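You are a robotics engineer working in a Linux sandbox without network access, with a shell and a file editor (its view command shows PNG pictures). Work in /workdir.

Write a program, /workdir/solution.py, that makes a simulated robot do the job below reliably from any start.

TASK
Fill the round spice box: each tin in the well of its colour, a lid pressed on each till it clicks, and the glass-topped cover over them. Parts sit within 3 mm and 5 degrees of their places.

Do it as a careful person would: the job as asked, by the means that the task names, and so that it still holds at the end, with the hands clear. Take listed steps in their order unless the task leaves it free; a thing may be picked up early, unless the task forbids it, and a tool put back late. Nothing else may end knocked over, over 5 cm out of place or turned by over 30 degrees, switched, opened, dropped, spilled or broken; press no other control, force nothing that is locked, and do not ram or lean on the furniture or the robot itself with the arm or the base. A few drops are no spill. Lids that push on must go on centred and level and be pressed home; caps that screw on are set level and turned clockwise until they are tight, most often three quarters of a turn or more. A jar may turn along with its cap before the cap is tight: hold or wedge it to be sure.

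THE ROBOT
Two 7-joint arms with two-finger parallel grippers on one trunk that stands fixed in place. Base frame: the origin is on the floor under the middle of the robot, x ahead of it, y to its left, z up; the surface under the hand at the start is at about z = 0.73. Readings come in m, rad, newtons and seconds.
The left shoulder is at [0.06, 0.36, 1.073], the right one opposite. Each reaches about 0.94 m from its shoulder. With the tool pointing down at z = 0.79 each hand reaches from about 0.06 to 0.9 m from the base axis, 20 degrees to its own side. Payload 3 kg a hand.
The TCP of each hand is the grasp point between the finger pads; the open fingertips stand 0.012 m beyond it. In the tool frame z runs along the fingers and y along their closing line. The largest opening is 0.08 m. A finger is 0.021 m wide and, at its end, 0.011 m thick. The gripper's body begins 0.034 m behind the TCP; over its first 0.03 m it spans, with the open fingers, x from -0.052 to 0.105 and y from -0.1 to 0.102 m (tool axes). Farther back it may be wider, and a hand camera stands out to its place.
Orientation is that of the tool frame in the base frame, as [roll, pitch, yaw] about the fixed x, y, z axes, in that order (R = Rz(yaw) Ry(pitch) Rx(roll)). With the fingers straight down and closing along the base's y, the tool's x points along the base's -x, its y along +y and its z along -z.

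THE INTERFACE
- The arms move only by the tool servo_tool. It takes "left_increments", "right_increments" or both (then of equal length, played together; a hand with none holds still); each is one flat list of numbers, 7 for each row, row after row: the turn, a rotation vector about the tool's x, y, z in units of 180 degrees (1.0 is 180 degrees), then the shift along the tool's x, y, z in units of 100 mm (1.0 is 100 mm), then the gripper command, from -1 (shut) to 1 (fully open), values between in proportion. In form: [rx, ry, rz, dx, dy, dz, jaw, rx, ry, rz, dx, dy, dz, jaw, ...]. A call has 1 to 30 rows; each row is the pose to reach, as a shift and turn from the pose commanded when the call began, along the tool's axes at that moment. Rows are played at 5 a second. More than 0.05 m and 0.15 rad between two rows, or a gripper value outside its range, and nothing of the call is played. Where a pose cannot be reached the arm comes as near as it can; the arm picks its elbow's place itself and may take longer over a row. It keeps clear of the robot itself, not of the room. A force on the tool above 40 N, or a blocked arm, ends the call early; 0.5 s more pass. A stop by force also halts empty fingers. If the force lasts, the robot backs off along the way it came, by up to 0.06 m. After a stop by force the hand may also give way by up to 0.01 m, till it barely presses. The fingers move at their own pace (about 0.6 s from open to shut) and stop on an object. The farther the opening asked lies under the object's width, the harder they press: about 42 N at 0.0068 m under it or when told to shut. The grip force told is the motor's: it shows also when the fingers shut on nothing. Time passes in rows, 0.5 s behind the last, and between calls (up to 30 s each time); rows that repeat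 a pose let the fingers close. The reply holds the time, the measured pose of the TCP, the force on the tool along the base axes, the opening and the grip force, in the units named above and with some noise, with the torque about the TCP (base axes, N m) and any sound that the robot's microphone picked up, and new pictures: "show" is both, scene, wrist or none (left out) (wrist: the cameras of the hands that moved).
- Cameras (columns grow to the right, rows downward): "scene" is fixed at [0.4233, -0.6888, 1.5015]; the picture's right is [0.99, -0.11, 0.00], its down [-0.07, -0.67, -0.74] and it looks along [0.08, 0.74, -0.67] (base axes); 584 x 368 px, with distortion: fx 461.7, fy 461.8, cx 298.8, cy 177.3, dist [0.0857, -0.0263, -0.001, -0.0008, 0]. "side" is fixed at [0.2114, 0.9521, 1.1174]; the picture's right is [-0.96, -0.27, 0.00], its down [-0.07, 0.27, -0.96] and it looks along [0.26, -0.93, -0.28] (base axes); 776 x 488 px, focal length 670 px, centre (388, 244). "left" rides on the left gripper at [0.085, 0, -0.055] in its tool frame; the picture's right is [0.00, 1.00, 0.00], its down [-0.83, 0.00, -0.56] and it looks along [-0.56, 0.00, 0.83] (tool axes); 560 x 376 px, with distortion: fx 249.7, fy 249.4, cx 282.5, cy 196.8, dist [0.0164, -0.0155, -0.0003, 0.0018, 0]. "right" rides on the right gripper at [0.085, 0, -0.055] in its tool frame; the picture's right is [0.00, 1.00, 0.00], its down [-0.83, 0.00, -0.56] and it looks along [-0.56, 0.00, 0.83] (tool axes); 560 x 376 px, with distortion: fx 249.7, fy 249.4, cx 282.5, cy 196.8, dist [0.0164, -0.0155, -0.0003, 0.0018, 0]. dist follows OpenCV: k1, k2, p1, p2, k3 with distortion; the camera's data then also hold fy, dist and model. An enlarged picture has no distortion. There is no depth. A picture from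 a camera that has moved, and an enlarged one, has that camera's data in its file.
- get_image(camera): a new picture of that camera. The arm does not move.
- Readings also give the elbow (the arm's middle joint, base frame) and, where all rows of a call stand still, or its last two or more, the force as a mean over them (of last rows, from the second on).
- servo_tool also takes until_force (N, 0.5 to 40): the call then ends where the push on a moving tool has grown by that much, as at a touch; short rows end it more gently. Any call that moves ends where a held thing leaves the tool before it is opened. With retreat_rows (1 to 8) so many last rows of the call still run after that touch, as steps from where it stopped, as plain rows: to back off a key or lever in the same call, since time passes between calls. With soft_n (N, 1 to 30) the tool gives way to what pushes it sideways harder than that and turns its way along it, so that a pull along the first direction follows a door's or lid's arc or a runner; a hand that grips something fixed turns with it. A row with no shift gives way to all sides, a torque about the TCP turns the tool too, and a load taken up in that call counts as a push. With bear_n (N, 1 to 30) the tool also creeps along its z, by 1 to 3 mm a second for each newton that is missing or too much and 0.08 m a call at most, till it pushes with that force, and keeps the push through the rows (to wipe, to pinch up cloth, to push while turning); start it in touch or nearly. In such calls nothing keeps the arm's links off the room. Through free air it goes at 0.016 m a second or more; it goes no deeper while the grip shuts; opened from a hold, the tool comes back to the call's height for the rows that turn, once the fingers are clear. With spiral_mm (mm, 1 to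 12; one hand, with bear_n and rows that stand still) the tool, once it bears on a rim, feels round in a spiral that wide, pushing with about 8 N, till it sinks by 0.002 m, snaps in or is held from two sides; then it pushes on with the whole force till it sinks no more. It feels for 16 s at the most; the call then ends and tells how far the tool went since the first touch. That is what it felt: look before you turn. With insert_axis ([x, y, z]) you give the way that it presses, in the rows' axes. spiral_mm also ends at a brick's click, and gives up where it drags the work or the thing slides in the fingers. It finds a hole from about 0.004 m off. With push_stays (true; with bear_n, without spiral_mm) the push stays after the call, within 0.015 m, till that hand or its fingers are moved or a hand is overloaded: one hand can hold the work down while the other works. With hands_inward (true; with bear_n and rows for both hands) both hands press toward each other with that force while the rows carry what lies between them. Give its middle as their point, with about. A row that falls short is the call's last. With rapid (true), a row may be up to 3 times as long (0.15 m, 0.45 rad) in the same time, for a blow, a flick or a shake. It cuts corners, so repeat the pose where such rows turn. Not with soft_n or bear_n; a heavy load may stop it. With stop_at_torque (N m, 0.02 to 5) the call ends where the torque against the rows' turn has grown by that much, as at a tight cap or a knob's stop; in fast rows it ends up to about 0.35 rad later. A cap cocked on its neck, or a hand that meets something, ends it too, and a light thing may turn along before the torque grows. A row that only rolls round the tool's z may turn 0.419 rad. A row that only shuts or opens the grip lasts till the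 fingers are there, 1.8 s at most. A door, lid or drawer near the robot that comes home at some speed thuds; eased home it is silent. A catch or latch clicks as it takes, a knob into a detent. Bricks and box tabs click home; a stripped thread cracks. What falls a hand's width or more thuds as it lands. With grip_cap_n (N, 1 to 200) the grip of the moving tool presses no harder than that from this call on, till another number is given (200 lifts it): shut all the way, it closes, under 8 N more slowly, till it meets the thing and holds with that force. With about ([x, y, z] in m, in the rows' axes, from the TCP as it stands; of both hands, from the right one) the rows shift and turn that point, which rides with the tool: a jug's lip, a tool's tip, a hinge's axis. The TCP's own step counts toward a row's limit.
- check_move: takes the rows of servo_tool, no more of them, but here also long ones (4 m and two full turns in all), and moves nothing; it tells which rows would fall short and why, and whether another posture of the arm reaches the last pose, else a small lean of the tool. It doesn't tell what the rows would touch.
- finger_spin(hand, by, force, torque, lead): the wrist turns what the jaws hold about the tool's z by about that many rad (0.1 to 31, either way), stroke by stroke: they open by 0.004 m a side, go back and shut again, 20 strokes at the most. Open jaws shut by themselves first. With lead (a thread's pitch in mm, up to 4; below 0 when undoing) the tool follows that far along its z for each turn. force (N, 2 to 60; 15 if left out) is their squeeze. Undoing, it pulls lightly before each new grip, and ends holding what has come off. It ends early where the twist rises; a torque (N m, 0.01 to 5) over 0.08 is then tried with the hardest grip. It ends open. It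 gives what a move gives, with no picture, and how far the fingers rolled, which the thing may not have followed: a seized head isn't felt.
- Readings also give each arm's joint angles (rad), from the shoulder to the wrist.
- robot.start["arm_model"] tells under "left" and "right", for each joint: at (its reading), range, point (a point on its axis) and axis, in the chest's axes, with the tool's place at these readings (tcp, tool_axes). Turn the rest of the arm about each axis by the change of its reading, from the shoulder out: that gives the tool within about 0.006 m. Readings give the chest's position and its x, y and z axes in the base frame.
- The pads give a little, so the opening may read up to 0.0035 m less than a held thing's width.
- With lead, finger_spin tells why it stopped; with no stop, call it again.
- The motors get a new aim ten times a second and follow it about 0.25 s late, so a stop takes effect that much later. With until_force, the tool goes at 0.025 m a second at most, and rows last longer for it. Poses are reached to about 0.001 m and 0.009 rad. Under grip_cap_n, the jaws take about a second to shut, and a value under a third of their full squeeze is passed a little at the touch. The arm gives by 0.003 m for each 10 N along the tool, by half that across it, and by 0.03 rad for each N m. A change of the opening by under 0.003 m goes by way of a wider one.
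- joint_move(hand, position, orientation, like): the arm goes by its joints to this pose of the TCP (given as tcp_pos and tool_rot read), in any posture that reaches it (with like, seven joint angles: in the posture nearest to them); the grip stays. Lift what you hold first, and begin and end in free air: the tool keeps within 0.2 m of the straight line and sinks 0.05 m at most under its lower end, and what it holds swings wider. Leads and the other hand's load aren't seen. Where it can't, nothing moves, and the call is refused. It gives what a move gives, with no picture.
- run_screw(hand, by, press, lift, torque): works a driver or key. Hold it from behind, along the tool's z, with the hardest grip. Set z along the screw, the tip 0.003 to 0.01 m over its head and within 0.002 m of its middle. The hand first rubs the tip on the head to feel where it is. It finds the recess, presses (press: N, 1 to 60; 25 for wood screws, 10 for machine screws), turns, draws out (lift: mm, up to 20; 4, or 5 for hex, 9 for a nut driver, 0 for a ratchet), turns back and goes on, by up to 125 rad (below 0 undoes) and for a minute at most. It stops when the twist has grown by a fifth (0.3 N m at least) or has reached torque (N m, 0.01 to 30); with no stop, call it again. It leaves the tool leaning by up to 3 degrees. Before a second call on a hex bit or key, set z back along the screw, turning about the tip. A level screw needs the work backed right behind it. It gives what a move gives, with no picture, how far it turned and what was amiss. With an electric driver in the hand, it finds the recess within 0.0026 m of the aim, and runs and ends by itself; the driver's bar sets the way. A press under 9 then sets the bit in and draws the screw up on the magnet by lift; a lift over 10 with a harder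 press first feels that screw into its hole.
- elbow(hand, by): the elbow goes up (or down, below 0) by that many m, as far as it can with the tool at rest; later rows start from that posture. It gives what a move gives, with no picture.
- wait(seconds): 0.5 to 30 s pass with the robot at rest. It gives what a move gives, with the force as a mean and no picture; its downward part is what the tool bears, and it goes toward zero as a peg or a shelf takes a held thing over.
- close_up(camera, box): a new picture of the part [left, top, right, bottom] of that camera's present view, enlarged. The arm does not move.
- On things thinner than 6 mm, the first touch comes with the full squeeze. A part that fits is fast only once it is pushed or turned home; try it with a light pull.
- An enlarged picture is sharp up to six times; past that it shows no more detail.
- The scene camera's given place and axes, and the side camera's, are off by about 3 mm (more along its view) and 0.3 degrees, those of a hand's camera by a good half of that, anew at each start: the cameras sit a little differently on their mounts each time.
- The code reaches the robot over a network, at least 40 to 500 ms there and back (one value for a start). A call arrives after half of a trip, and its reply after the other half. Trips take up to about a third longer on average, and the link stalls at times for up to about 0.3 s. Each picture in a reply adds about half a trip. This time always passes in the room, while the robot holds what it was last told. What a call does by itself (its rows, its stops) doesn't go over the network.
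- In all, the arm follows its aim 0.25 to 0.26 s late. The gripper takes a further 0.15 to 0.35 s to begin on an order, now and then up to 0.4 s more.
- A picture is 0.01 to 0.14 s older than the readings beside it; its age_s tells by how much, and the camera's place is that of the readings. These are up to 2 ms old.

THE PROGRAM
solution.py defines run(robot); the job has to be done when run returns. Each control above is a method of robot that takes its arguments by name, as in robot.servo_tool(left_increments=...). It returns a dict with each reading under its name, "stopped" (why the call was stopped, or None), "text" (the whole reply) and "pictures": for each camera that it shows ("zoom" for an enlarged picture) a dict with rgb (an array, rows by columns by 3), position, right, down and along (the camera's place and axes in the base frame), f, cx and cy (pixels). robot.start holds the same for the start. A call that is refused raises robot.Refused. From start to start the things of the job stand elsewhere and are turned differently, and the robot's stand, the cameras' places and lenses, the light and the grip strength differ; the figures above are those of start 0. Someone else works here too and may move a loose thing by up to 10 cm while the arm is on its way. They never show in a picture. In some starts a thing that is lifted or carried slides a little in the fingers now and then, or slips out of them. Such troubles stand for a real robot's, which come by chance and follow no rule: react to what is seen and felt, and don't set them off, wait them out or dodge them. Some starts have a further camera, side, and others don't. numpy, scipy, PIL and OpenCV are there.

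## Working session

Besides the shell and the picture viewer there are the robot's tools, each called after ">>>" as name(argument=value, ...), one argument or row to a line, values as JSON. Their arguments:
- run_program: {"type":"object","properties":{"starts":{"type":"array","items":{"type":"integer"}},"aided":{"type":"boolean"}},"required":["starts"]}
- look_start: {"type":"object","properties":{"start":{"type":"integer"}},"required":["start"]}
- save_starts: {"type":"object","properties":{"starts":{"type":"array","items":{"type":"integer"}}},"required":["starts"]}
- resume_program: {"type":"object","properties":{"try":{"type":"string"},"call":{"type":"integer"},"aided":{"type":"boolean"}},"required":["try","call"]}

Start 0 reads:
time: 0.0
left_tcp_pos: [0.5055, 0.3588, 0.9856]
left_tool_rot: [-3.142, 0.0, 3.141]
left_contact_force: [-0.2, 0.2, -0.4]
left_moment: [0.03, 0.01, -0.01]
left_gripper_width: 0.0798
left_finger_force: 0.1
left_joint angles: [-0.021, -0.185, 0.023, 2.52, 0.005, 0.806, -0.002]
left_elbow: [0.0814, 0.3612, 1.3984]
right_tcp_pos: [0.6157, -0.1319, 1.037]
right_tool_rot: [3.142, 0.0, -3.142]
right_contact_force: [-0.3, 0.5, -0.5]
right_moment: [0.0, 0.06, 0.01]
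right_gripper_width: 0.0802
right_finger_force: 0.1
right_joint angles: [0.314, 0.188, 0.079, 1.916, -0.017, 1.038, 0.401]
right_elbow: [0.1918, -0.311, 1.3671]
chest position: [0.0001, -0.0, 1.073]
chest axes: [[1.0, 0.0, 0.0], [0.0, 1.0, 0.0], [0.0, 0.0, 1.0]]
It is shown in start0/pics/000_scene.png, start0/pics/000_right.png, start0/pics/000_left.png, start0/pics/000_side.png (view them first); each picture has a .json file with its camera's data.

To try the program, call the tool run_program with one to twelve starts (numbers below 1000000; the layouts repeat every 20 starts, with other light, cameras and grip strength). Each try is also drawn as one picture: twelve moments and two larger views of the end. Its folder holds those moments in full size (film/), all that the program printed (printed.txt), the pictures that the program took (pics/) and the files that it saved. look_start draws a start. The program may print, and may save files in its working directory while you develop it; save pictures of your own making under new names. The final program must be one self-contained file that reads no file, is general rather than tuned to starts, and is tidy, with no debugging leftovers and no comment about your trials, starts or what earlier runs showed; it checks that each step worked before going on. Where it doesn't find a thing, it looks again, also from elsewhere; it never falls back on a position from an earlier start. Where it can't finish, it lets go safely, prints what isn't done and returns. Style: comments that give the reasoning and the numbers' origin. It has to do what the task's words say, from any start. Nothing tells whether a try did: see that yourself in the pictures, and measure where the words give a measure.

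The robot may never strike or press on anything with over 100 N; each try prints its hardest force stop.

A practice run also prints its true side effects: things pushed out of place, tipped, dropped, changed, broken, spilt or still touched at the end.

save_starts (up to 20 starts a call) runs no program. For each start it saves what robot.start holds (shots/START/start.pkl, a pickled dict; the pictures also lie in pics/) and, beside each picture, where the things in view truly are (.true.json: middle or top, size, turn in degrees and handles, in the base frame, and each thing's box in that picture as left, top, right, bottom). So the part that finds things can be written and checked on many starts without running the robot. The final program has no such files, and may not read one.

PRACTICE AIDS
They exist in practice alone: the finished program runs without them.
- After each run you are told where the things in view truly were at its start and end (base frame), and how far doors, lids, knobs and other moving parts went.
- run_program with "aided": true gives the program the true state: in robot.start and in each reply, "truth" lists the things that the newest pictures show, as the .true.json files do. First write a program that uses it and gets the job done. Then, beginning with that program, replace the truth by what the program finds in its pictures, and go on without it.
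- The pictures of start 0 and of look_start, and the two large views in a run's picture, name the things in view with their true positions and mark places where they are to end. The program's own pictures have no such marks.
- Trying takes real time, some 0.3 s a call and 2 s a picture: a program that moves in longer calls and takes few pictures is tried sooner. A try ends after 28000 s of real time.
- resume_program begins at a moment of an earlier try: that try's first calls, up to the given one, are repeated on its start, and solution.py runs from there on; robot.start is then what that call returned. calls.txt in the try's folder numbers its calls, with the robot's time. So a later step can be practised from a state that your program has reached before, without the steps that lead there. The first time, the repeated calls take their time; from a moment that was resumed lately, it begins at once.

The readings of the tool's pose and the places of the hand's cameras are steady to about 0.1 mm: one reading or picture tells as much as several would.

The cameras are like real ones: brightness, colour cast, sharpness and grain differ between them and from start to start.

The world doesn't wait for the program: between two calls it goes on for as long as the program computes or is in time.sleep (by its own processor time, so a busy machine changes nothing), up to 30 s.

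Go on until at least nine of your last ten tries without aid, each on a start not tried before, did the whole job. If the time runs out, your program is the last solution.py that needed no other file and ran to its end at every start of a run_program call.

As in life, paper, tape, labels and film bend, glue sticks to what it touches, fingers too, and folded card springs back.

```bash
cd /workdir; ls -laR . | head -60; cat start0/pics/*.json; nproc; free -g; python3 -c "import numpy, scipy, cv2, PIL; print(numpy.__version__, scipy.__version__, cv2.__version__)"
```

```text
.:
total 16
drwxr-xr-x  4 agent agent 4096 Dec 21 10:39 .
drwxr-xr-x 22 root  root  4096 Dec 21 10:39 ..
drwxr-xr-x  2 agent agent 4096 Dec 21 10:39 pics
drwxr-xr-x  3 agent agent 4096 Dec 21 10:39 start0

./pics:
total 8
drwxr-xr-x 2 agent agent 4096 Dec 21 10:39 .
drwxr-xr-x 4 agent agent 4096 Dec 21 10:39 ..

./start0:
total 12
drwxr-xr-x 3 agent agent 4096 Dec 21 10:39 .
drwxr-xr-x 4 agent agent 4096 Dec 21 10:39 ..
drwxr-xr-x 2 agent agent 4096 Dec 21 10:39 pics

./start0/pics:
total 1368
drwxr-xr-x 2 agent agent   4096 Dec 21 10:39 .
drwxr-xr-x 3 agent agent   4096 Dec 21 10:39 ..
-rw-r--r-- 1 agent agent    272 Jan  1  1970 000_left.json
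-rw-r--r-- 1 agent agent 263043 Jan  1  1970 000_left.png
-rw-r--r-- 1 agent agent    273 Jan  1  1970 000_right.json
-rw-r--r-- 1 agent agent 280417 Jan  1  1970 000_right.png
-rw-r--r-- 1 agent agent    276 Jan  1  1970 000_scene.json
-rw-r--r-- 1 agent agent 298911 Jan  1  1970 000_scene.png
-rw-r--r-- 1 agent agent    197 Jan  1  1970 000_side.json
-rw-r--r-- 1 agent agent 528384 Jan  1  1970 000_side.png
{"position": [0.4211, 0.3595, 1.04], "right": [-0.0002, 1.0, 0.0002], "down": [0.8277, 0.0001, 0.5612], "along": [0.5612, 0.0003, -0.8277], "f": 249.7, "cx": 282.5, "cy": 196.8, "fy": 249.4, "dist": [0.0164, -0.0155, -0.0003, 0.0018, 0], "model": "radial", "age_s": 0.099}{"position": [0.5317, -0.1324, 1.0917], "right": [-0.0003, 1.0, 0.0005], "down": [0.8277, -0.0, 0.5613], "along": [0.5613, 0.0006, -0.8277], "f": 249.7, "cx": 282.5, "cy": 196.8, "fy": 249.4, "dist": [0.0164, -0.0155, -0.0003, 0.0018, 0], "model": "radial", "age_s": 0.099}{"position": [0.4233, -0.6888, 1.5015], "right": [0.9943, -0.1062, 0.0], "down": [-0.0714, -0.6689, -0.74], "along": [0.0786, 0.7358, -0.6727], "f": 461.7, "cx": 298.8, "cy": 177.3, "fy": 461.8, "dist": [0.0857, -0.0263, -0.001, -0.0008, 0], "model": "radial", "age_s": 0.094}{"position": [0.2114, 0.9521, 1.1174], "right": [-0.9637, -0.2668, 0.0], "down": [-0.0734, 0.265, -0.9614], "along": [0.2565, -0.9266, -0.275], "f": 670.4, "cx": 388.0, "cy": 244.0, "age_s": 0.106}2
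               total        used        free      shared  buff/cache   available
Mem:               3           0           3           0           0           3
Swap:              0           0           0
2.3.5 1.16.1 4.12.0
```

View /workdir/start0/pics/000_scene.png

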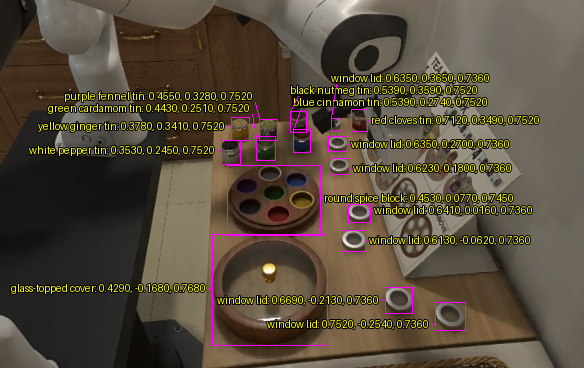

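View /workdir/start0/pics/000_right.png

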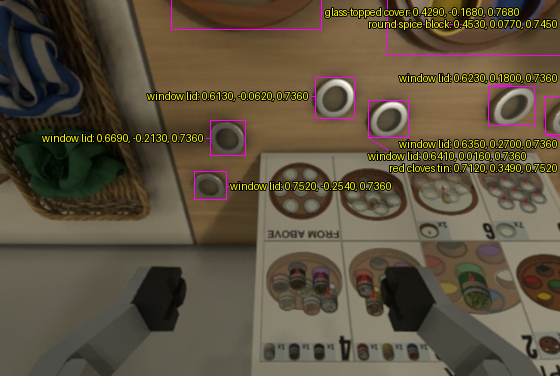

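View /workdir/start0/pics/000_left.png

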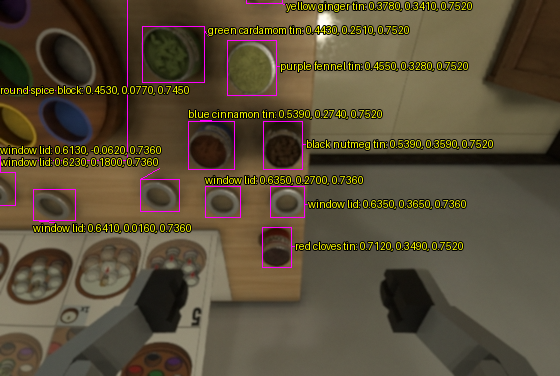

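View /workdir/start0/pics/000_side.png

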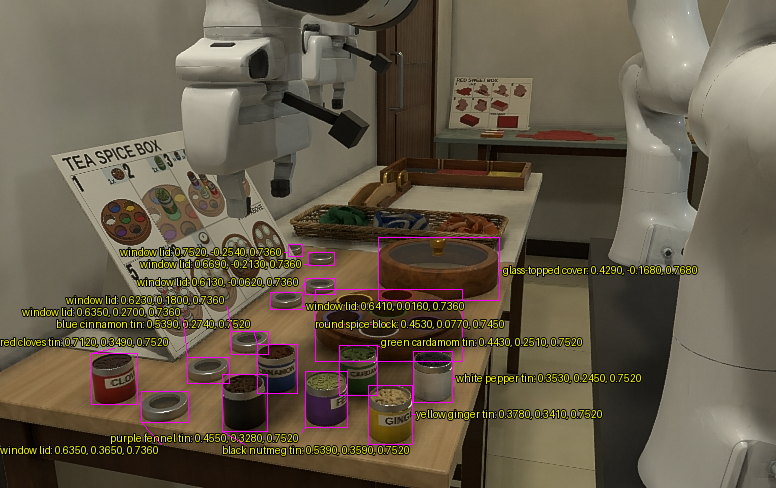

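>>> save_starts(
  starts=[0,1,2,3,4,5,6,7,8,9,10,11,12,13,14,15,16,17,18,19],
)

```text
shots/0: start.pkl, pics/000_scene.true.json, pics/000_right.true.json, pics/000_left.true.json, pics/000_side.true.json
shots/1: start.pkl, pics/000_scene.true.json, pics/000_right.true.json, pics/000_left.true.json, pics/000_side.true.json
shots/2: start.pkl, pics/000_scene.true.json, pics/000_right.true.json, pics/000_left.true.json, pics/000_side.true.json
shots/3: start.pkl, pics/000_scene.true.json, pics/000_right.true.json, pics/000_left.true.json, pics/000_side.true.json
shots/4: start.pkl, pics/000_scene.true.json, pics/000_right.true.json, pics/000_left.true.json, pics/000_side.true.json
shots/5: start.pkl, pics/000_scene.true.json, pics/000_right.true.json, pics/000_left.true.json, pics/000_side.true.json
shots/6: start.pkl, pics/000_scene.true.json, pics/000_right.true.json, pics/000_left.true.json, pics/000_side.true.json
shots/7: start.pkl, pics/000_scene.true.json, pics/000_right.true.json, pics/000_left.true.json, pics/000_side.true.json
shots/8: start.pkl, pics/000_scene.true.json, pics/000_right.true.json, pics/000_left.true.json, pics/000_side.true.json
shots/9: start.pkl, pics/000_scene.true.json, pics/000_right.true.json, pics/000_left.true.json, pics/000_side.true.json
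shots/10: start.pkl, pics/000_scene.true.json, pics/000_right.true.json, pics/000_left.true.json, pics/000_side.true.json
shots/11: start.pkl, pics/000_scene.true.json, pics/000_right.true.json, pics/000_left.true.json, pics/000_side.true.json
shots/12: start.pkl, pics/000_scene.true.json, pics/000_right.true.json, pics/000_left.true.json, pics/000_side.true.json
shots/13: start.pkl, pics/000_scene.true.json, pics/000_right.true.json, pics/000_left.true.json, pics/000_side.true.json
shots/14: start.pkl, pics/000_scene.true.json, pics/000_right.true.json, pics/000_left.true.json, pics/000_side.true.json
shots/15: start.pkl, pics/000_scene.true.json, pics/000_right.true.json, pics/000_left.true.json, pics/000_side.true.json
shots/16: start.pkl, pics/000_scene.true.json, pics/000_right.true.json, pics/000_left.true.json, pics/000_side.true.json
shots/17: start.pkl, pics/000_scene.true.json, pics/000_right.true.json, pics/000_left.true.json, pics/000_side.true.json
shots/18: start.pkl, pics/000_scene.true.json, pics/000_right.true.json, pics/000_left.true.json, pics/000_side.true.json
shots/19: start.pkl, pics/000_scene.true.json, pics/000_right.true.json, pics/000_left.true.json, pics/000_side.true.json
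```

```bash
cd /workdir; ls -R shots/0 shots/1; cat shots/0/pics/000_scene.true.json; python3 -c "
import pickle
s=pickle.load(open('shots/0/start.pkl','rb'))
for k,v in s.items():
    if k=='pictures':
        for c,p in v.items(): print(c,{a:(b if a!='rgb' else b.shape) for a,b in p.items()})
    else: print(k,repr(v))
"
```

```text
shots/0:
pics
start.pkl

shots/0/pics:
000_left.json
000_left.png
000_left.true.json
000_right.json
000_right.png
000_right.true.json
000_scene.json
000_scene.png
000_scene.true.json
000_side.json
000_side.png
000_side.true.json

shots/1:
pics
start.pkl

shots/1/pics:
000_left.json
000_left.png
000_left.true.json
000_right.json
000_right.png
000_right.true.json
000_scene.json
000_scene.png
000_scene.true.json
000_side.json
000_side.png
000_side.true.json
{"time_s": 0.0, "things": [{"name": "round spice block", "centre": [0.453, 0.077, 0.745], "size": [0.212, 0.212, 0.03], "yaw": -86.0, "tilt": 0, "foot_top_z": [0.73, 0.76], "box": [227, 165, 320, 235]}, {"name": "green cardamom tin", "centre": [0.443, 0.251, 0.752], "size": [0.046, 0.046, 0.044], "yaw": -119.0, "tilt": 0, "foot_top_z": [0.73, 0.774], "box": [256, 136, 275, 160]}, {"name": "red cloves tin", "centre": [0.712, 0.349, 0.752], "size": [0.046, 0.046, 0.044], "yaw": -90.0, "tilt": 0, "foot_top_z": [0.73, 0.774], "box": [351, 109, 367, 131]}, {"name": "yellow ginger tin", "centre": [0.378, 0.341, 0.752], "size": [0.046, 0.046, 0.044], "yaw": -121.0, "tilt": 0, "foot_top_z": [0.73, 0.774], "box": [231, 117, 249, 140]}, {"name": "blue cinnamon tin", "centre": [0.539, 0.274, 0.752], "size": [0.046, 0.046, 0.044], "yaw": -157.0, "tilt": 0, "foot_top_z": [0.73, 0.774], "box": [293, 129, 310, 152]}, {"name": "white pepper tin", "centre": [0.353, 0.245, 0.752], "size": [0.046, 0.046, 0.044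], "yaw": 54.0, "tilt": 0, "foot_top_z": [0.73, 0.774], "box": [221, 140, 240, 164]}, {"name": "purple fennel tin", "centre": [0.455, 0.328, 0.752], "size": [0.046, 0.046, 0.044], "yaw": -72.0, "tilt": 0, "foot_top_z": [0.73, 0.774], "box": [259, 119, 277, 140]}, {"name": "black nutmeg tin", "centre": [0.539, 0.359, 0.752], "size": [0.046, 0.046, 0.044], "yaw": 20.0, "tilt": 0, "foot_top_z": [0.73, 0.774], "box": [290, 111, 306, 132]}, {"name": "glass-topped cover", "centre": [0.429, -0.168, 0.768], "size": [0.212, 0.212, 0.076], "yaw": -94.0, "tilt": 0, "foot_top_z": [0.73, 0.806], "box": [212, 234, 327, 345]}, {"name": "window lid", "centre": [0.635, 0.27, 0.736], "size": [0.051, 0.051, 0.012], "yaw": 105.0, "tilt": 0, "foot_top_z": [0.73, 0.742], "box": [328, 136, 347, 151]}, {"name": "window lid", "centre": [0.623, 0.18, 0.736], "size": [0.051, 0.051, 0.012], "yaw": 126.0, "tilt": 0, "foot_top_z": [0.73, 0.742], "box": [329, 158, 349, 174]}, {"name": "window lid", "centre": [0.635, 0.365, 0.736], "size": [0.051, 0.051, 0.012], "yaw": -9.0, "tilt": 0, "foot_top_z": [0.73, 0.742], "box": [331, 118, 341, 130]}, {"name": "window lid", "centre": [0.641, 0.016, 0.736], "size": [0.051, 0.051, 0.012], "yaw": 103.0, "tilt": 0, "foot_top_z": [0.73, 0.742], "box": [348, 204, 370, 222]}, {"name": "window lid", "centre": [0.613, -0.062, 0.736], "size": [0.051, 0.051, 0.012], "yaw": 96.0, "tilt": 0, "foot_top_z": [0.73, 0.742], "box": [341, 230, 365, 251]}, {"name": "window lid", "centre": [0.752, -0.254, 0.736], "size": [0.051, 0.051, 0.012], "yaw": -86.0, "tilt": 0, "foot_top_z": [0.73, 0.742], "box": [435, 302, 465, 330]}, {"name": "window lid", "centre": [0.669, -0.213, 0.736], "size": [0.051, 0.051, 0.012], "yaw": 12.0, "tilt": 0, "foot_top_z": [0.73, 0.742], "box": [385, 287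, 412, 313]}]}stopped None
text 'time: 0.0\nleft_tcp_pos: [0.5055, 0.3588, 0.9856]\nleft_tool_rot: [-3.142, 0.0, 3.141]\nleft_contact_force: [-0.2, 0.2, -0.4]\nleft_moment: [0.03, 0.01, -0.01]\nleft_gripper_width: 0.0798\nleft_finger_force: 0.1\nleft_joint angles: [-0.021, -0.185, 0.023, 2.52, 0.005, 0.806, -0.002]\nleft_elbow: [0.0814, 0.3612, 1.3984]\nright_tcp_pos: [0.6157, -0.1319, 1.037]\nright_tool_rot: [3.142, 0.0, -3.142]\nright_contact_force: [-0.3, 0.5, -0.5]\nright_moment: [0.0, 0.06, 0.01]\nright_gripper_width: 0.0802\nright_finger_force: 0.1\nright_joint angles: [0.314, 0.188, 0.079, 1.916, -0.017, 1.038, 0.401]\nright_elbow: [0.1918, -0.311, 1.3671]\nchest position: [0.0001, -0.0, 1.073]\nchest axes: [[1.0, 0.0, 0.0], [0.0, 1.0, 0.0], [0.0, 0.0, 1.0]]'
time 0.0
left_tcp_pos [0.5055, 0.3588, 0.9856]
left_tool_rot [-3.142, 0.0, 3.141]
left_contact_force [-0.2, 0.2, -0.4]
left_moment [0.03, 0.01, -0.01]
left_gripper_width 0.0798
left_finger_force 0.1
left_joint angles [-0.021, -0.185, 0.023, 2.52, 0.005, 0.806, -0.002]
left_elbow [0.0814, 0.3612, 1.3984]
right_tcp_pos [0.6157, -0.1319, 1.037]
right_tool_rot [3.142, 0.0, -3.142]
right_contact_force [-0.3, 0.5, -0.5]
right_moment [0.0, 0.06, 0.01]
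right_gripper_width 0.0802
right_finger_force 0.1
right_joint angles [0.314, 0.188, 0.079, 1.916, -0.017, 1.038, 0.401]
right_elbow [0.1918, -0.311, 1.3671]
chest position [0.0001, -0.0, 1.073]
chest axes [[1.0, 0.0, 0.0], [0.0, 1.0, 0.0], [0.0, 0.0, 1.0]]
scene {'position': array([ 0.4233, -0.6888,  1.5015]), 'right': array([ 0.9943, -0.1062,  0.    ]), 'down': array([-0.0714, -0.6689, -0.74  ]), 'along': array([ 0.0786,  0.7358, -0.6727]), 'f': 461.7, 'cx': 298.8, 'cy': 177.3, 'fy': 461.8, 'dist': array([ 0.0857, -0.0263, -0.001 , -0.0008,  0.    ]), 'model': 'radial', 'age_s': 0.094, 'rgb': (368, 584, 3)}
right {'position': array([ 0.5317, -0.1324,  1.0917]), 'right': array([-3.e-04,  1.e+00,  5.e-04]), 'down': array([ 0.8277, -0.    ,  0.5613]), 'along': array([ 5.613e-01,  6.000e-04, -8.277e-01]), 'f': 249.7, 'cx': 282.5, 'cy': 196.8, 'fy': 249.4, 'dist': array([ 0.0164, -0.0155, -0.0003,  0.0018,  0.    ]), 'model': 'radial', 'age_s': 0.099, 'rgb': (376, 560, 3)}
left {'position': array([0.4211, 0.3595, 1.04  ]), 'right': array([-2.e-04,  1.e+00,  2.e-04]), 'down': array([8.277e-01, 1.000e-04, 5.612e-01]), 'along': array([ 5.612e-01,  3.000e-04, -8.277e-01]), 'f': 249.7, 'cx': 282.5, 'cy': 196.8, 'fy': 249.4, 'dist': array([ 0.0164, -0.0155, -0.0003,  0.0018,  0.    ]), 'model': 'radial', 'age_s': 0.099, 'rgb': (376, 560, 3)}
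side {'position': array([0.2114, 0.9521, 1.1174]), 'right': array([-0.9637, -0.2668,  0.    ]), 'down': array([-0.0734,  0.265 , -0.9614]), 'along': array([ 0.2565, -0.9266, -0.275 ]), 'f': 670.4, 'cx': 388.0, 'cy': 244.0, 'age_s': 0.106, 'rgb': (488, 776, 3)}
arm_model {'left': {'at': [-0.02094, -0.18431, 0.02356, 2.51956, 0.00593, 0.80652, -0.00192], 'range': [[-2.86234, 2.86234], [-1.72788, 1.72788], [-2.86234, 2.86234], [0.10472, 3.03687], [-2.86234, 2.86234], [-0.57596, 3.12414], [-3.64774, 2.07694]], 'point': [[0.06, 0.36, 0.0], [0.06, 0.36, 0.0], [0.0021, 0.3588, 0.3106], [0.0832, 0.3585, 0.3258], [0.4175, 0.3587, 0.1196], [0.4175, 0.3587, 0.1196], [0.5054, 0.3588, 0.0126]], 'axis': [[0.0, 0.0, -1.0], [-0.0209, 0.9998, 0.0], [0.1833, 0.0038, -0.9831], [0.0023, 1.0, 0.0043], [-0.7218, -0.0014, 0.6921], [-0.0019, 1.0, 0.0], [0.0001, 0.0, 1.0]], 'slides': [False, False, False, False, False, False, False], 'tcp': [0.5054, 0.3588, -0.0874], 'tool_axes': [[-1.0, 0.0001, 0.0001], [0.0001, 1.0, 0.0], [-0.0001, 0.0, -1.0]]}, 'right': {'at': [0.31486, 0.1878, 0.07906, 1.91672, -0.0171, 1.03777, 0.40125], 'range': [[-2.86234, 2.86234], [-1.72788, 1.72788], [-2.86234, 2.86234], [0.10472, 3.03687], [-2.86234, 2.86234], [-0.57596, 3.12414], [-3.64774, 2.07694]], 'point': [[0.06, -0.36, 0.0], [0.06, -0.36, 0.0], [0.1161, -0.3417, 0.3104], [0.1909, -0.3105, 0.2951], [0.5345, -0.1663, 0.171], [0.5345, -0.1663, 0.171], [0.6155, -0.1319, 0.064]], 'axis': [[0.0, 0.0, 1.0], [-0.3096, 0.9509, 0.0], [0.1775, 0.0578, 0.9824], [-0.3825, 0.9238, 0.0147], [0.7929, 0.3364, -0.5082], [-0.3905, 0.9206, 0.0], [0.0, 0.0, -1.0]], 'slides': [False, False, False, False, False, False, False], 'tcp': [0.6155, -0.1319, -0.036], 'tool_axes': [[-1.0, 0.0, 0.0], [0.0, 1.0, 0.0], [0.0, 0.0, -1.0]]}}
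```

```bash
cd /workdir; mkdir -p dev; cat > dev/mont.py <<'E'
import cv2, numpy as np, sys
def mont(files, out, cols, scale=1.0, labels=None):
    ims=[cv2.imread(f) if isinstance(f,str) else f for f in files]
    ims=[cv2.resize(i,None,fx=scale,fy=scale,interpolation=cv2.INTER_AREA if scale<1 else cv2.INTER_CUBIC) for i in ims]
    h=max(i.shape[0] for i in ims); w=max(i.shape[1] for i in ims)
    rows=(len(ims)+cols-1)//cols
    M=np.zeros((rows*h,cols*w,3),np.uint8)
    for k,i in enumerate(ims):
        r,c=divmod(k,cols); M[r*h:r*h+i.shape[0],c*w:c*w+i.shape[1]]=i
        if labels: cv2.putText(M,str(labels[k]),(c*w+4,r*h+16),0,0.55,(0,255,255),1,cv2.LINE_AA)
    cv2.imwrite(out,M)
E
python3 -c "
import sys; sys.path.insert(0,'dev')
from mont import *
mont([f'shots/{i}/pics/000_scene.png' for i in range(9)],'dev/m0.png',3,labels=list(range(9)))
mont([f'shots/{i}/pics/000_scene.png' for i in range(9,20)],'dev/m1.png',3,labels=list(range(9,20)))
import json,glob,pickle
for i in range(20):
    T={}
    lids=set()
    for f in glob.glob(f'shots/{i}/pics/*.true.json'):
        for t in json.load(open(f))['things']:
            if t['name']=='window lid': lids.add(tuple(t['centre']))
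            else: T[t['name']]=t
    s=pickle.load(open(f'shots/{i}/start.pkl','rb'))
    print(i,len(T),len(lids),'L',s['left_tcp_pos'],'R',s['right_tcp_pos'],s['chest position'],s['pictures']['scene']['position'], s['pictures']['scene']['rgb'].shape, s['pictures']['left']['rgb'].shape,s['pictures']['left']['f'])
    if i<4:
        for n,t in T.items(): print('   ',n,t['centre'],t['size'],t['yaw'])
        print('   ',lids)
"
```

```text
0 9 7 L [0.5055, 0.3588, 0.9856] R [0.6157, -0.1319, 1.037] [0.0001, -0.0, 1.073] [ 0.4233 -0.6888  1.5015] (368, 584, 3) (376, 560, 3) 249.7
    round spice block [0.453, 0.077, 0.745] [0.212, 0.212, 0.03] -86.0
    green cardamom tin [0.443, 0.251, 0.752] [0.046, 0.046, 0.044] -119.0
    red cloves tin [0.712, 0.349, 0.752] [0.046, 0.046, 0.044] -90.0
    yellow ginger tin [0.378, 0.341, 0.752] [0.046, 0.046, 0.044] -121.0
    blue cinnamon tin [0.539, 0.274, 0.752] [0.046, 0.046, 0.044] -157.0
    white pepper tin [0.353, 0.245, 0.752] [0.046, 0.046, 0.044] 54.0
    purple fennel tin [0.455, 0.328, 0.752] [0.046, 0.046, 0.044] -72.0
    black nutmeg tin [0.539, 0.359, 0.752] [0.046, 0.046, 0.044] 20.0
    glass-topped cover [0.429, -0.168, 0.768] [0.212, 0.212, 0.076] -94.0
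    {(0.641, 0.016, 0.736), (0.623, 0.18, 0.736), (0.752, -0.254, 0.736), (0.635, 0.27, 0.736), (0.635, 0.365, 0.736), (0.613, -0.062, 0.736), (0.669, -0.213, 0.736)}
1 9 7 L [0.5412, 0.2769, 1.0041] R [0.5143, -0.2085, 1.0054] [0.0001, -0.0001, 1.0727] [-0.1885  0.8386  1.5339] (368, 584, 3) (376, 560, 3) 249.7
    round spice block [0.465, -0.014, 0.745] [0.212, 0.212, 0.03] -94.0
    green cardamom tin [0.456, 0.15, 0.752] [0.046, 0.046, 0.044] -125.0
    red cloves tin [0.61, 0.242, 0.752] [0.046, 0.046, 0.044] 26.0
    yellow ginger tin [0.364, 0.264, 0.752] [0.046, 0.046, 0.044] -171.0
    blue cinnamon tin [0.532, 0.153, 0.752] [0.046, 0.046, 0.044] -75.0
    white pepper tin [0.358, 0.186, 0.752] [0.046, 0.046, 0.044] -53.0
    purple fennel tin [0.453, 0.241, 0.752] [0.046, 0.046, 0.044] -66.0
    black nutmeg tin [0.532, 0.261, 0.752] [0.046, 0.046, 0.044] 52.0
    glass-topped cover [0.433, -0.287, 0.768] [0.212, 0.212, 0.076] -113.0
    {(0.645, 0.07, 0.736), (0.636, -0.101, 0.736), (0.616, 0.145, 0.736), (0.642, -0.337, 0.736), (0.626, -0.181, 0.736), (0.621, -0.257, 0.736), (0.652, -0.011, 0.736)}
2 9 7 L [0.583, 0.354, 1.0117] R [0.6391, -0.0592, 0.9901] [-0.0001, -0.0001, 1.0731] [ 0.1102 -0.6679  1.4142] (368, 584, 3) (376, 560, 3) 249.7
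    round spice block [0.451, 0.079, 0.745] [0.212, 0.212, 0.03] -93.0
    green cardamom tin [0.458, 0.245, 0.752] [0.046, 0.046, 0.044] -120.0
    red cloves tin [0.73, 0.364, 0.752] [0.046, 0.046, 0.044] 63.0
    yellow ginger tin [0.361, 0.35, 0.752] [0.046, 0.046, 0.044] -131.0
    blue cinnamon tin [0.544, 0.24, 0.752] [0.046, 0.046, 0.044] -74.0
    white pepper tin [0.377, 0.256, 0.752] [0.046, 0.046, 0.044] -88.0
    purple fennel tin [0.459, 0.331, 0.752] [0.046, 0.046, 0.044] 169.0
    black nutmeg tin [0.572, 0.313, 0.752] [0.046, 0.046, 0.044] 102.0
    glass-topped cover [0.469, -0.157, 0.768] [0.212, 0.212, 0.076] -89.0
    {(0.621, 0.078, 0.736), (0.626, 0.239, 0.736), (0.628, -0.204, 0.736), (0.63, 0.007, 0.736), (0.626, -0.082, 0.736), (0.618, 0.16, 0.736), (0.733, -0.229, 0.736)}
3 9 7 L [0.5853, 0.3091, 1.0498] R [0.663, -0.166, 1.0336] [0.0001, 0.0, 1.0729] [ 0.4993 -0.6391  1.5932] (368, 584, 3) (376, 560, 3) 249.7
    round spice block [0.388, 0.035, 0.745] [0.212, 0.212, 0.03] -84.0
    green cardamom tin [0.407, 0.236, 0.752] [0.046, 0.046, 0.044] -116.0
    red cloves tin [0.644, 0.275, 0.752] [0.046, 0.046, 0.044] -10.0
    yellow ginger tin [0.319, 0.289, 0.752] [0.046, 0.046, 0.044] -113.0
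    blue cinnamon tin [0.493, 0.197, 0.752] [0.046, 0.046, 0.044] -87.0
    white pepper tin [0.309, 0.199, 0.752] [0.046, 0.046, 0.044] -65.0
    purple fennel tin [0.403, 0.308, 0.752] [0.046, 0.046, 0.044] -89.0
    black nutmeg tin [0.518, 0.275, 0.752] [0.046, 0.046, 0.044] -65.0
    glass-topped cover [0.402, -0.223, 0.768] [0.212, 0.212, 0.076] -86.0
    {(0.581, -0.299, 0.736), (0.587, 0.041, 0.736), (0.556, 0.111, 0.736), (0.576, -0.143, 0.736), (0.555, -0.034, 0.736), (0.685, -0.284, 0.736), (0.585, 0.193, 0.736)}
4 9 7 L [0.475, 0.2582, 0.9815] R [0.6183, -0.2569, 1.0031] [0.0001, -0.0001, 1.0731] [ 0.0092 -0.7668  1.3798] (368, 584, 3) (376, 560, 3) 249.7
5 9 7 L [0.4779, 0.2864, 1.0277] R [0.5429, -0.1905, 1.0351] [0.0001, 0.0001, 1.0731] [ 0.0447 -0.6086  1.4352] (368, 584, 3) (376, 560, 3) 249.7
6 9 7 L [0.481, 0.2176, 1.0655] R [0.5595, -0.1532, 1.0529] [0.0002, -0.0, 1.0729] [0.0442 0.6283 1.3705] (368, 584, 3) (376, 560, 3) 249.7
7 9 7 L [0.5874, 0.2384, 1.0409] R [0.4978, -0.155, 0.996] [0.0001, -0.0001, 1.0729] [0.2161 0.6327 1.5023] (368, 584, 3) (376, 560, 3) 249.7
8 9 7 L [0.5658, 0.2352, 1.0592] R [0.4661, -0.2158, 1.0112] [0.0001, -0.0, 1.073] [ 0.8525 -0.657   1.586 ] (368, 584, 3) (376, 560, 3) 249.7
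9 9 7 L [0.4426, 0.3442, 0.9761] R [0.5895, -0.1612, 0.9888] [-0.0001, 0.0, 1.073] [0.6636 0.9101 1.7948] (368, 584, 3) (376, 560, 3) 249.7
10 9 7 L [0.5735, 0.2788, 1.0213] R [0.6129, -0.1695, 1.0641] [0.0, 0.0001, 1.073] [ 0.2189 -0.7173  1.5599] (368, 584, 3) (376, 560, 3) 249.7
11 9 7 L [0.5082, 0.373, 1.0427] R [0.6409, -0.0772, 0.9889] [-0.0002, -0.0001, 1.0729] [ 0.4326 -0.6623  1.5322] (368, 584, 3) (376, 560, 3) 249.7
12 9 7 L [0.5859, 0.3729, 1.0265] R [0.6465, -0.1293, 1.0463] [-0.0001, -0.0, 1.073] [0.8732 0.7322 1.5167] (368, 584, 3) (376, 560, 3) 249.7
13 9 7 L [0.583, 0.2582, 1.041] R [0.616, -0.2557, 1.0337] [-0.0, 0.0002, 1.0729] [ 0.0604 -1.0132  1.6237] (368, 584, 3) (376, 560, 3) 249.7
14 9 7 L [0.4509, 0.2599, 1.0282] R [0.5126, -0.1295, 0.9888] [0.0001, -0.0001, 1.0732] [0.582  0.831  1.4309] (368, 584, 3) (376, 560, 3) 249.7
15 9 7 L [0.5128, 0.3145, 0.9995] R [0.5541, -0.1707, 1.0573] [0.0001, -0.0001, 1.073] [0.0797 0.6627 1.5264] (368, 584, 3) (376, 560, 3) 249.7
16 9 7 L [0.443, 0.2604, 1.0783] R [0.6143, -0.2731, 1.0715] [-0.0001, -0.0001, 1.0729] [ 0.0772 -0.8049  1.3596] (368, 584, 3) (376, 560, 3) 249.7
17 9 7 L [0.5174, 0.3347, 1.0024] R [0.5493, -0.1196, 1.0623] [0.0, -0.0001, 1.0728] [ 0.2175 -0.6774  1.5505] (368, 584, 3) (376, 560, 3) 249.7
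18 9 7 L [0.5245, 0.4507, 0.9855] R [0.6366, -0.1199, 1.0192] [-0.0, -0.0, 1.0731] [ 0.1818 -0.6585  1.4162] (368, 584, 3) (376, 560, 3) 249.7
19 9 7 L [0.5436, 0.2149, 1.0248] R [0.5152, -0.2621, 1.0366] [-0.0002, -0.0001, 1.0729] [ 0.0248 -0.693   1.5016] (368, 584, 3) (376, 560, 3) 249.7
```

View /workdir/dev/m0.png

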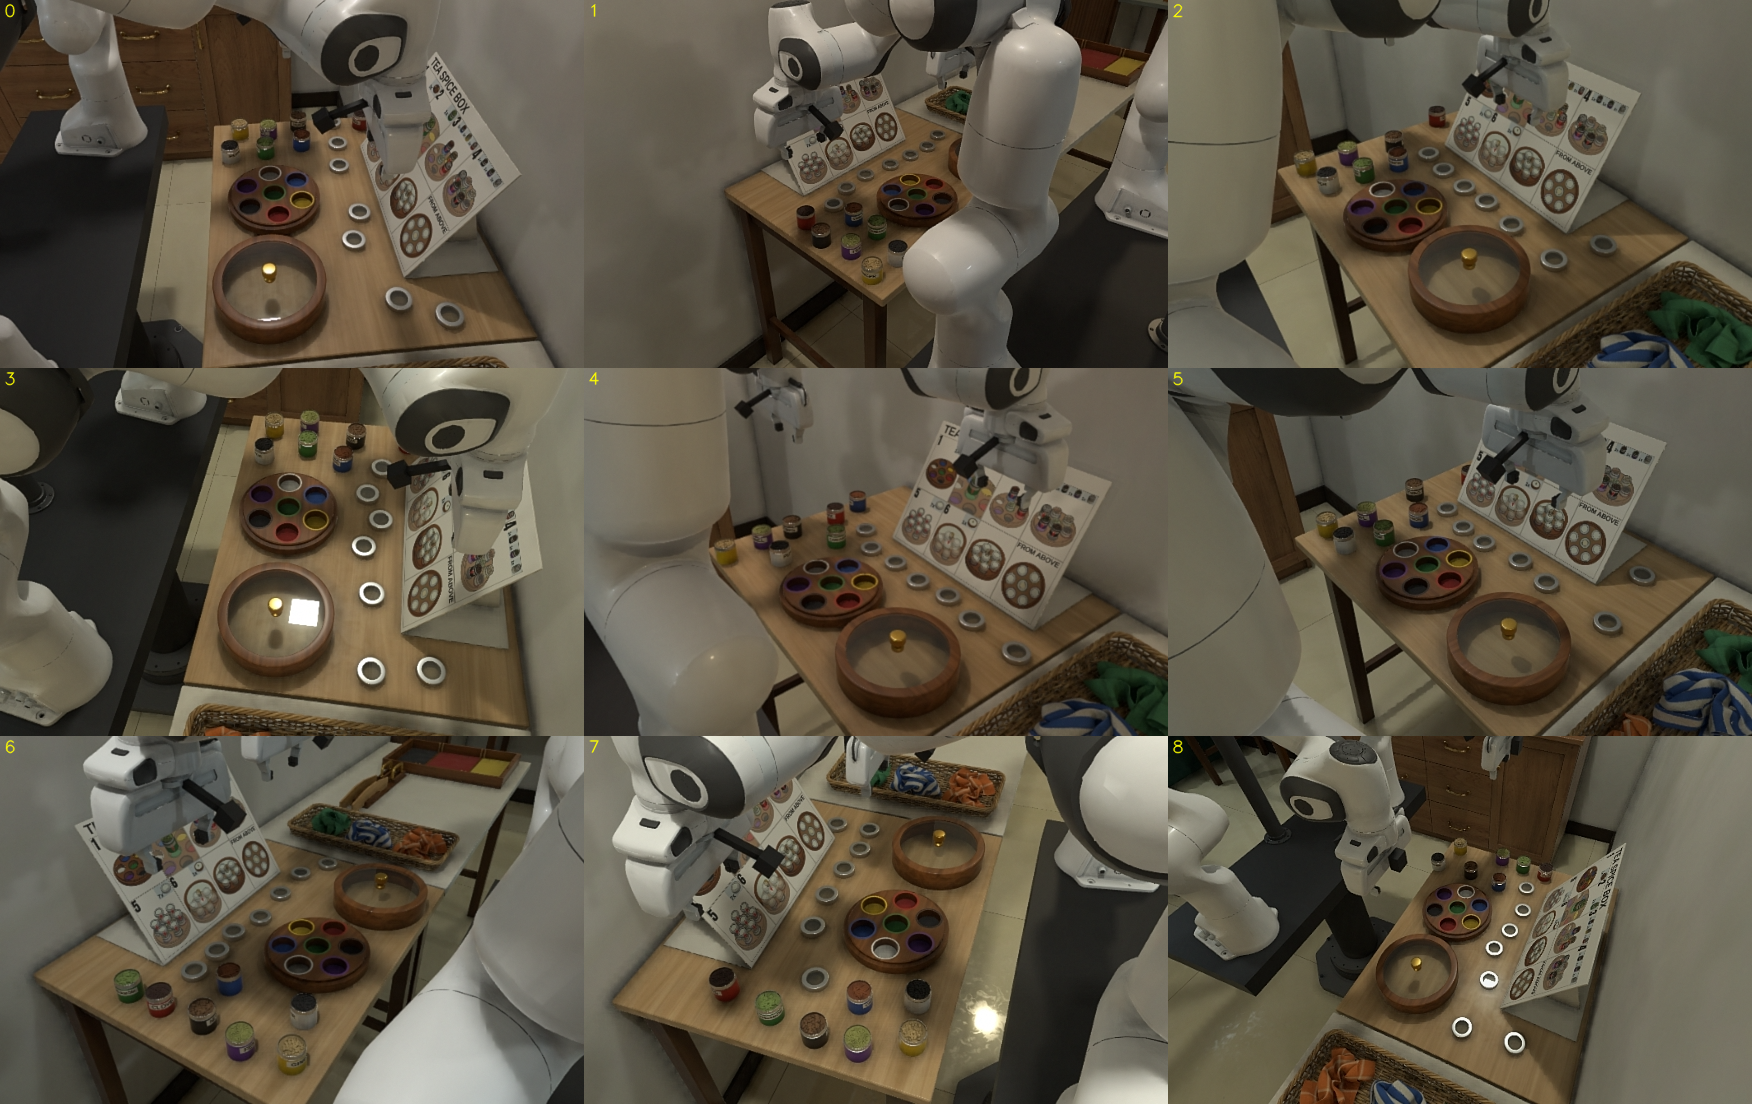

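View /workdir/dev/m1.png

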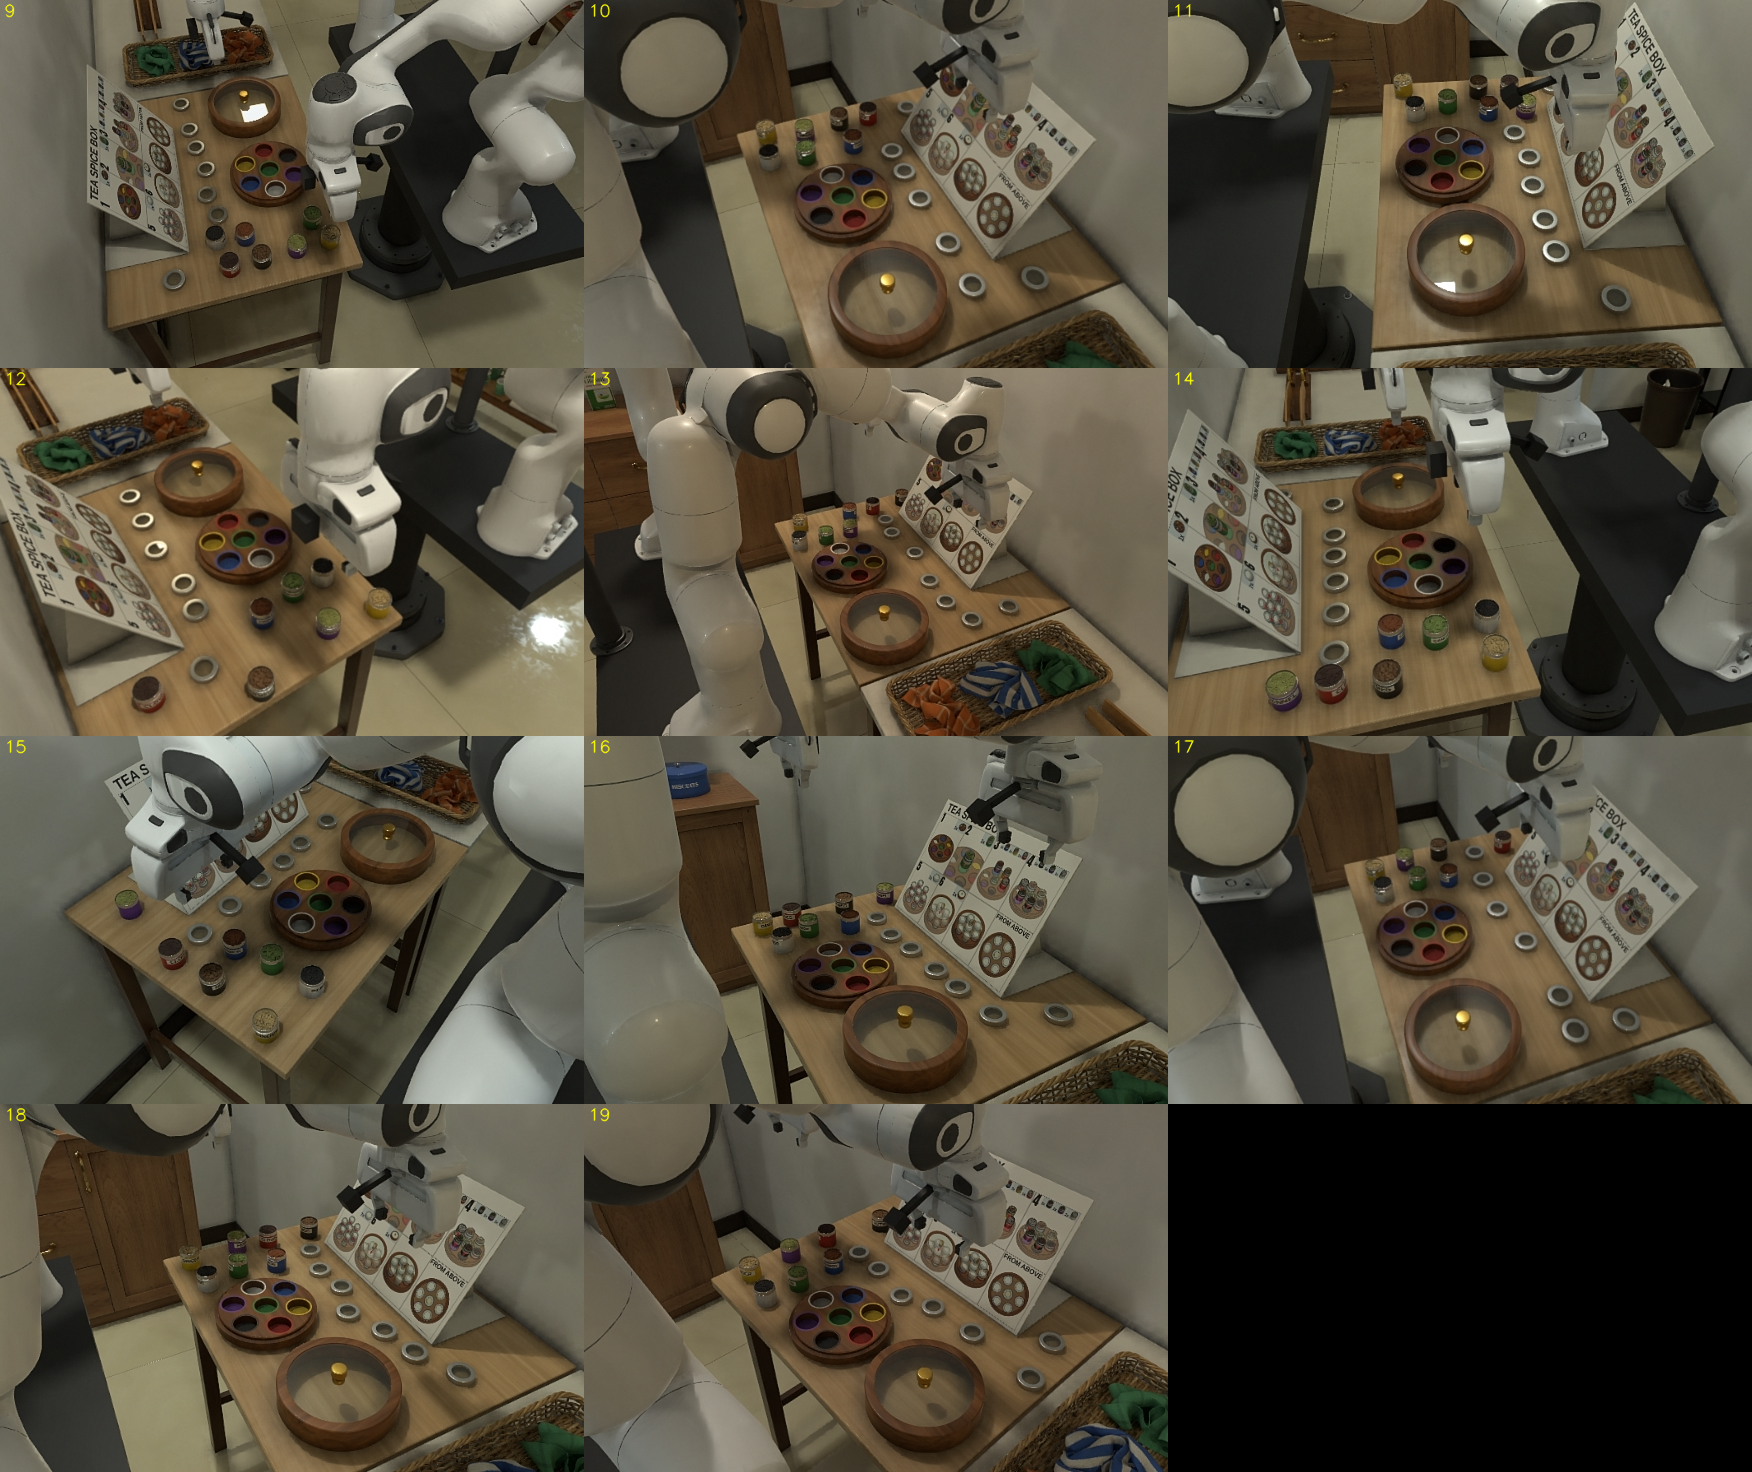

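```bash
cd /workdir; cat > dev/truth.py <<'E'
import json,glob,numpy as np
def truth(i):
    T={}; lids={}
    for f in glob.glob(f'/workdir/shots/{i%20}/pics/*.true.json'):
        for t in json.load(open(f))['things']:
            if t['name']=='window lid': lids[tuple(t['centre'])]=t
            else: T[t['name']]=t
    return T,list(lids.values())
E
python3 -c "
import sys; sys.path.insert(0,'dev')
from truth import *
import cv2
from mont import mont
ims=[]
col={'green':(0,200,0),'red':(0,0,255),'yellow':(0,255,255),'blue':(255,100,0),'white':(255,255,255),'purple':(200,0,150),'black':(90,90,90)}
for i in range(20):
    T,L=truth(i)
    im=np.zeros((260,400,3),np.uint8)
    P=lambda c:(int(200-c[1]*400),int(260-(c[0]-0.2)*400))
    objs=[]
    for n,t in list(T.items())+[('lid',l) for l in L]:
        c=col.get(n.split()[0],(180,180,100))
        cv2.circle(im,P(t['centre']),int(t['size'][0]*200),c,1,cv2.LINE_AA)
        objs.append((n,np.array(t['centre'][:2]),t['size'][0]/2))
    g=sorted((np.linalg.norm(a[1]-b[1])-a[2]-b[2],a[0],b[0]) for k,a in enumerate(objs) for b in objs[:k])
    print(i,T['round spice block']['yaw'],T['glass-topped cover']['yaw'],[(round(x[0],3),x[1][:6],x[2][:6]) for x in g[:3]], [round(f(o[1][k] for o in objs),3) for k in (0,1) for f in (min,max)])
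    ims.append(im)
mont(ims,'dev/m0.png',4,labels=list(range(20)))
"
cat > solution.py <<'E'
import numpy as np, cv2
from scipy.spatial.transform import Rotation as Rot
def run(robot):
    for cam in ('side','scene'):
        print(robot.start['pictures'][cam]['rgb'].shape)
    robot.close_up(camera='side', box=[40,120,300,370])
    robot.close_up(camera='side', box=[300,220,520,370])
    robot.close_up(camera='side', box=[80,320,300,450])
    robot.close_up(camera='right', box=[240,140,560,376])
    robot.close_up(camera='scene', box=[210,150,340,240])
    robot.close_up(camera='scene', box=[200,230,340,350])
    r=robot.wait(seconds=1)
    print(r['text'])
E
```

```text
0 -86.0 -94.0 [(np.float64(0.03), 'lid', 'red cl'), (np.float64(0.032), 'lid', 'lid'), (np.float64(0.032), 'purple', 'green ')] [np.float64(0.353), np.float64(0.752), np.float64(-0.254), np.float64(0.365)]
1 -94.0 -113.0 [(np.float64(0.025), 'lid', 'lid'), (np.float64(0.029), 'lid', 'lid'), (np.float64(0.03), 'lid', 'lid')] [np.float64(0.358), np.float64(0.652), np.float64(-0.337), np.float64(0.264)]
2 -93.0 -89.0 [(np.float64(0.021), 'lid', 'lid'), (np.float64(0.025), 'glass-', 'round '), (np.float64(0.028), 'lid', 'lid')] [np.float64(0.361), np.float64(0.733), np.float64(-0.229), np.float64(0.364)]
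3 -84.0 -86.0 [(np.float64(0.026), 'lid', 'lid'), (np.float64(0.026), 'purple', 'green '), (np.float64(0.031), 'lid', 'lid')] [np.float64(0.309), np.float64(0.685), np.float64(-0.299), np.float64(0.308)]
4 -92.0 -89.0 [(np.float64(0.027), 'lid', 'lid'), (np.float64(0.03), 'glass-', 'round '), (np.float64(0.031), 'lid', 'lid')] [np.float64(0.277), np.float64(0.652), np.float64(-0.37), np.float64(0.252)]
5 -87.0 172.0 [(np.float64(0.024), 'lid', 'lid'), (np.float64(0.025), 'lid', 'round '), (np.float64(0.028), 'green ', 'round ')] [np.float64(0.422), np.float64(0.824), np.float64(-0.292), np.float64(0.309)]
6 -92.0 -95.0 [(np.float64(0.017), 'lid', 'lid'), (np.float64(0.019), 'lid', 'lid'), (np.float64(0.026), 'lid', 'lid')] [np.float64(0.308), np.float64(0.64), np.float64(-0.359), np.float64(0.24)]
7 -90.0 -91.0 [(np.float64(0.027), 'lid', 'lid'), (np.float64(0.028), 'lid', 'lid'), (np.float64(0.032), 'black ', 'purple')] [np.float64(0.309), np.float64(0.661), np.float64(-0.319), np.float64(0.249)]
8 -89.0 -93.0 [(np.float64(0.024), 'glass-', 'round '), (np.float64(0.028), 'lid', 'lid'), (np.float64(0.03), 'red cl', 'green ')] [np.float64(0.417), np.float64(0.847), np.float64(-0.374), np.float64(0.215)]
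9 -90.0 -86.0 [(np.float64(0.021), 'lid', 'lid'), (np.float64(0.023), 'lid', 'lid'), (np.float64(0.024), 'white ', 'blue c')] [np.float64(0.415), np.float64(0.793), np.float64(-0.251), np.float64(0.329)]
10 -90.0 -90.0 [(np.float64(0.023), 'lid', 'lid'), (np.float64(0.028), 'black ', 'red cl'), (np.float64(0.032), 'purple', 'green ')] [np.float64(0.308), np.float64(0.69), np.float64(-0.345), np.float64(0.247)]
11 -98.0 -93.0 [(np.float64(0.024), 'lid', 'lid'), (np.float64(0.03), 'black ', 'red cl'), (np.float64(0.031), 'lid', 'lid')] [np.float64(0.357), np.float64(0.73), np.float64(-0.254), np.float64(0.359)]
12 -87.0 0.0 [(np.float64(0.021), 'lid', 'lid'), (np.float64(0.024), 'glass-', 'round '), (np.float64(0.026), 'white ', 'green ')] [np.float64(0.437), np.float64(0.876), np.float64(-0.263), np.float64(0.372)]
13 -88.0 108.0 [(np.float64(0.024), 'lid', 'lid'), (np.float64(0.025), 'lid', 'red cl'), (np.float64(0.029), 'green ', 'round ')] [np.float64(0.343), np.float64(0.743), np.float64(-0.296), np.float64(0.282)]
14 -86.0 89.0 [(np.float64(0.018), 'lid', 'lid'), (np.float64(0.022), 'lid', 'red cl'), (np.float64(0.024), 'purple', 'red cl')] [np.float64(0.41), np.float64(0.787), np.float64(-0.242), np.float64(0.34)]
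15 -89.0 -89.0 [(np.float64(0.023), 'lid', 'lid'), (np.float64(0.025), 'lid', 'red cl'), (np.float64(0.027), 'lid', 'lid')] [np.float64(0.369), np.float64(0.782), np.float64(-0.258), np.float64(0.355)]
16 -90.0 -90.0 [(np.float64(0.017), 'glass-', 'round '), (np.float64(0.019), 'lid', 'lid'), (np.float64(0.023), 'lid', 'lid')] [np.float64(0.321), np.float64(0.705), np.float64(-0.323), np.float64(0.247)]
17 -90.0 -115.0 [(np.float64(0.027), 'white ', 'yellow'), (np.float64(0.03), 'lid', 'lid'), (np.float64(0.031), 'lid', 'red cl')] [np.float64(0.324), np.float64(0.683), np.float64(-0.305), np.float64(0.294)]
18 -91.0 9.0 [(np.float64(0.027), 'lid', 'lid'), (np.float64(0.031), 'lid', 'lid'), (np.float64(0.033), 'lid', 'black ')] [np.float64(0.41), np.float64(0.737), np.float64(-0.227), np.float64(0.352)]
19 -90.0 -97.0 [(np.float64(0.025), 'lid', 'round '), (np.float64(0.026), 'lid', 'lid'), (np.float64(0.028), 'lid', 'lid')] [np.float64(0.365), np.float64(0.738), np.float64(-0.419), np.float64(0.189)]
```

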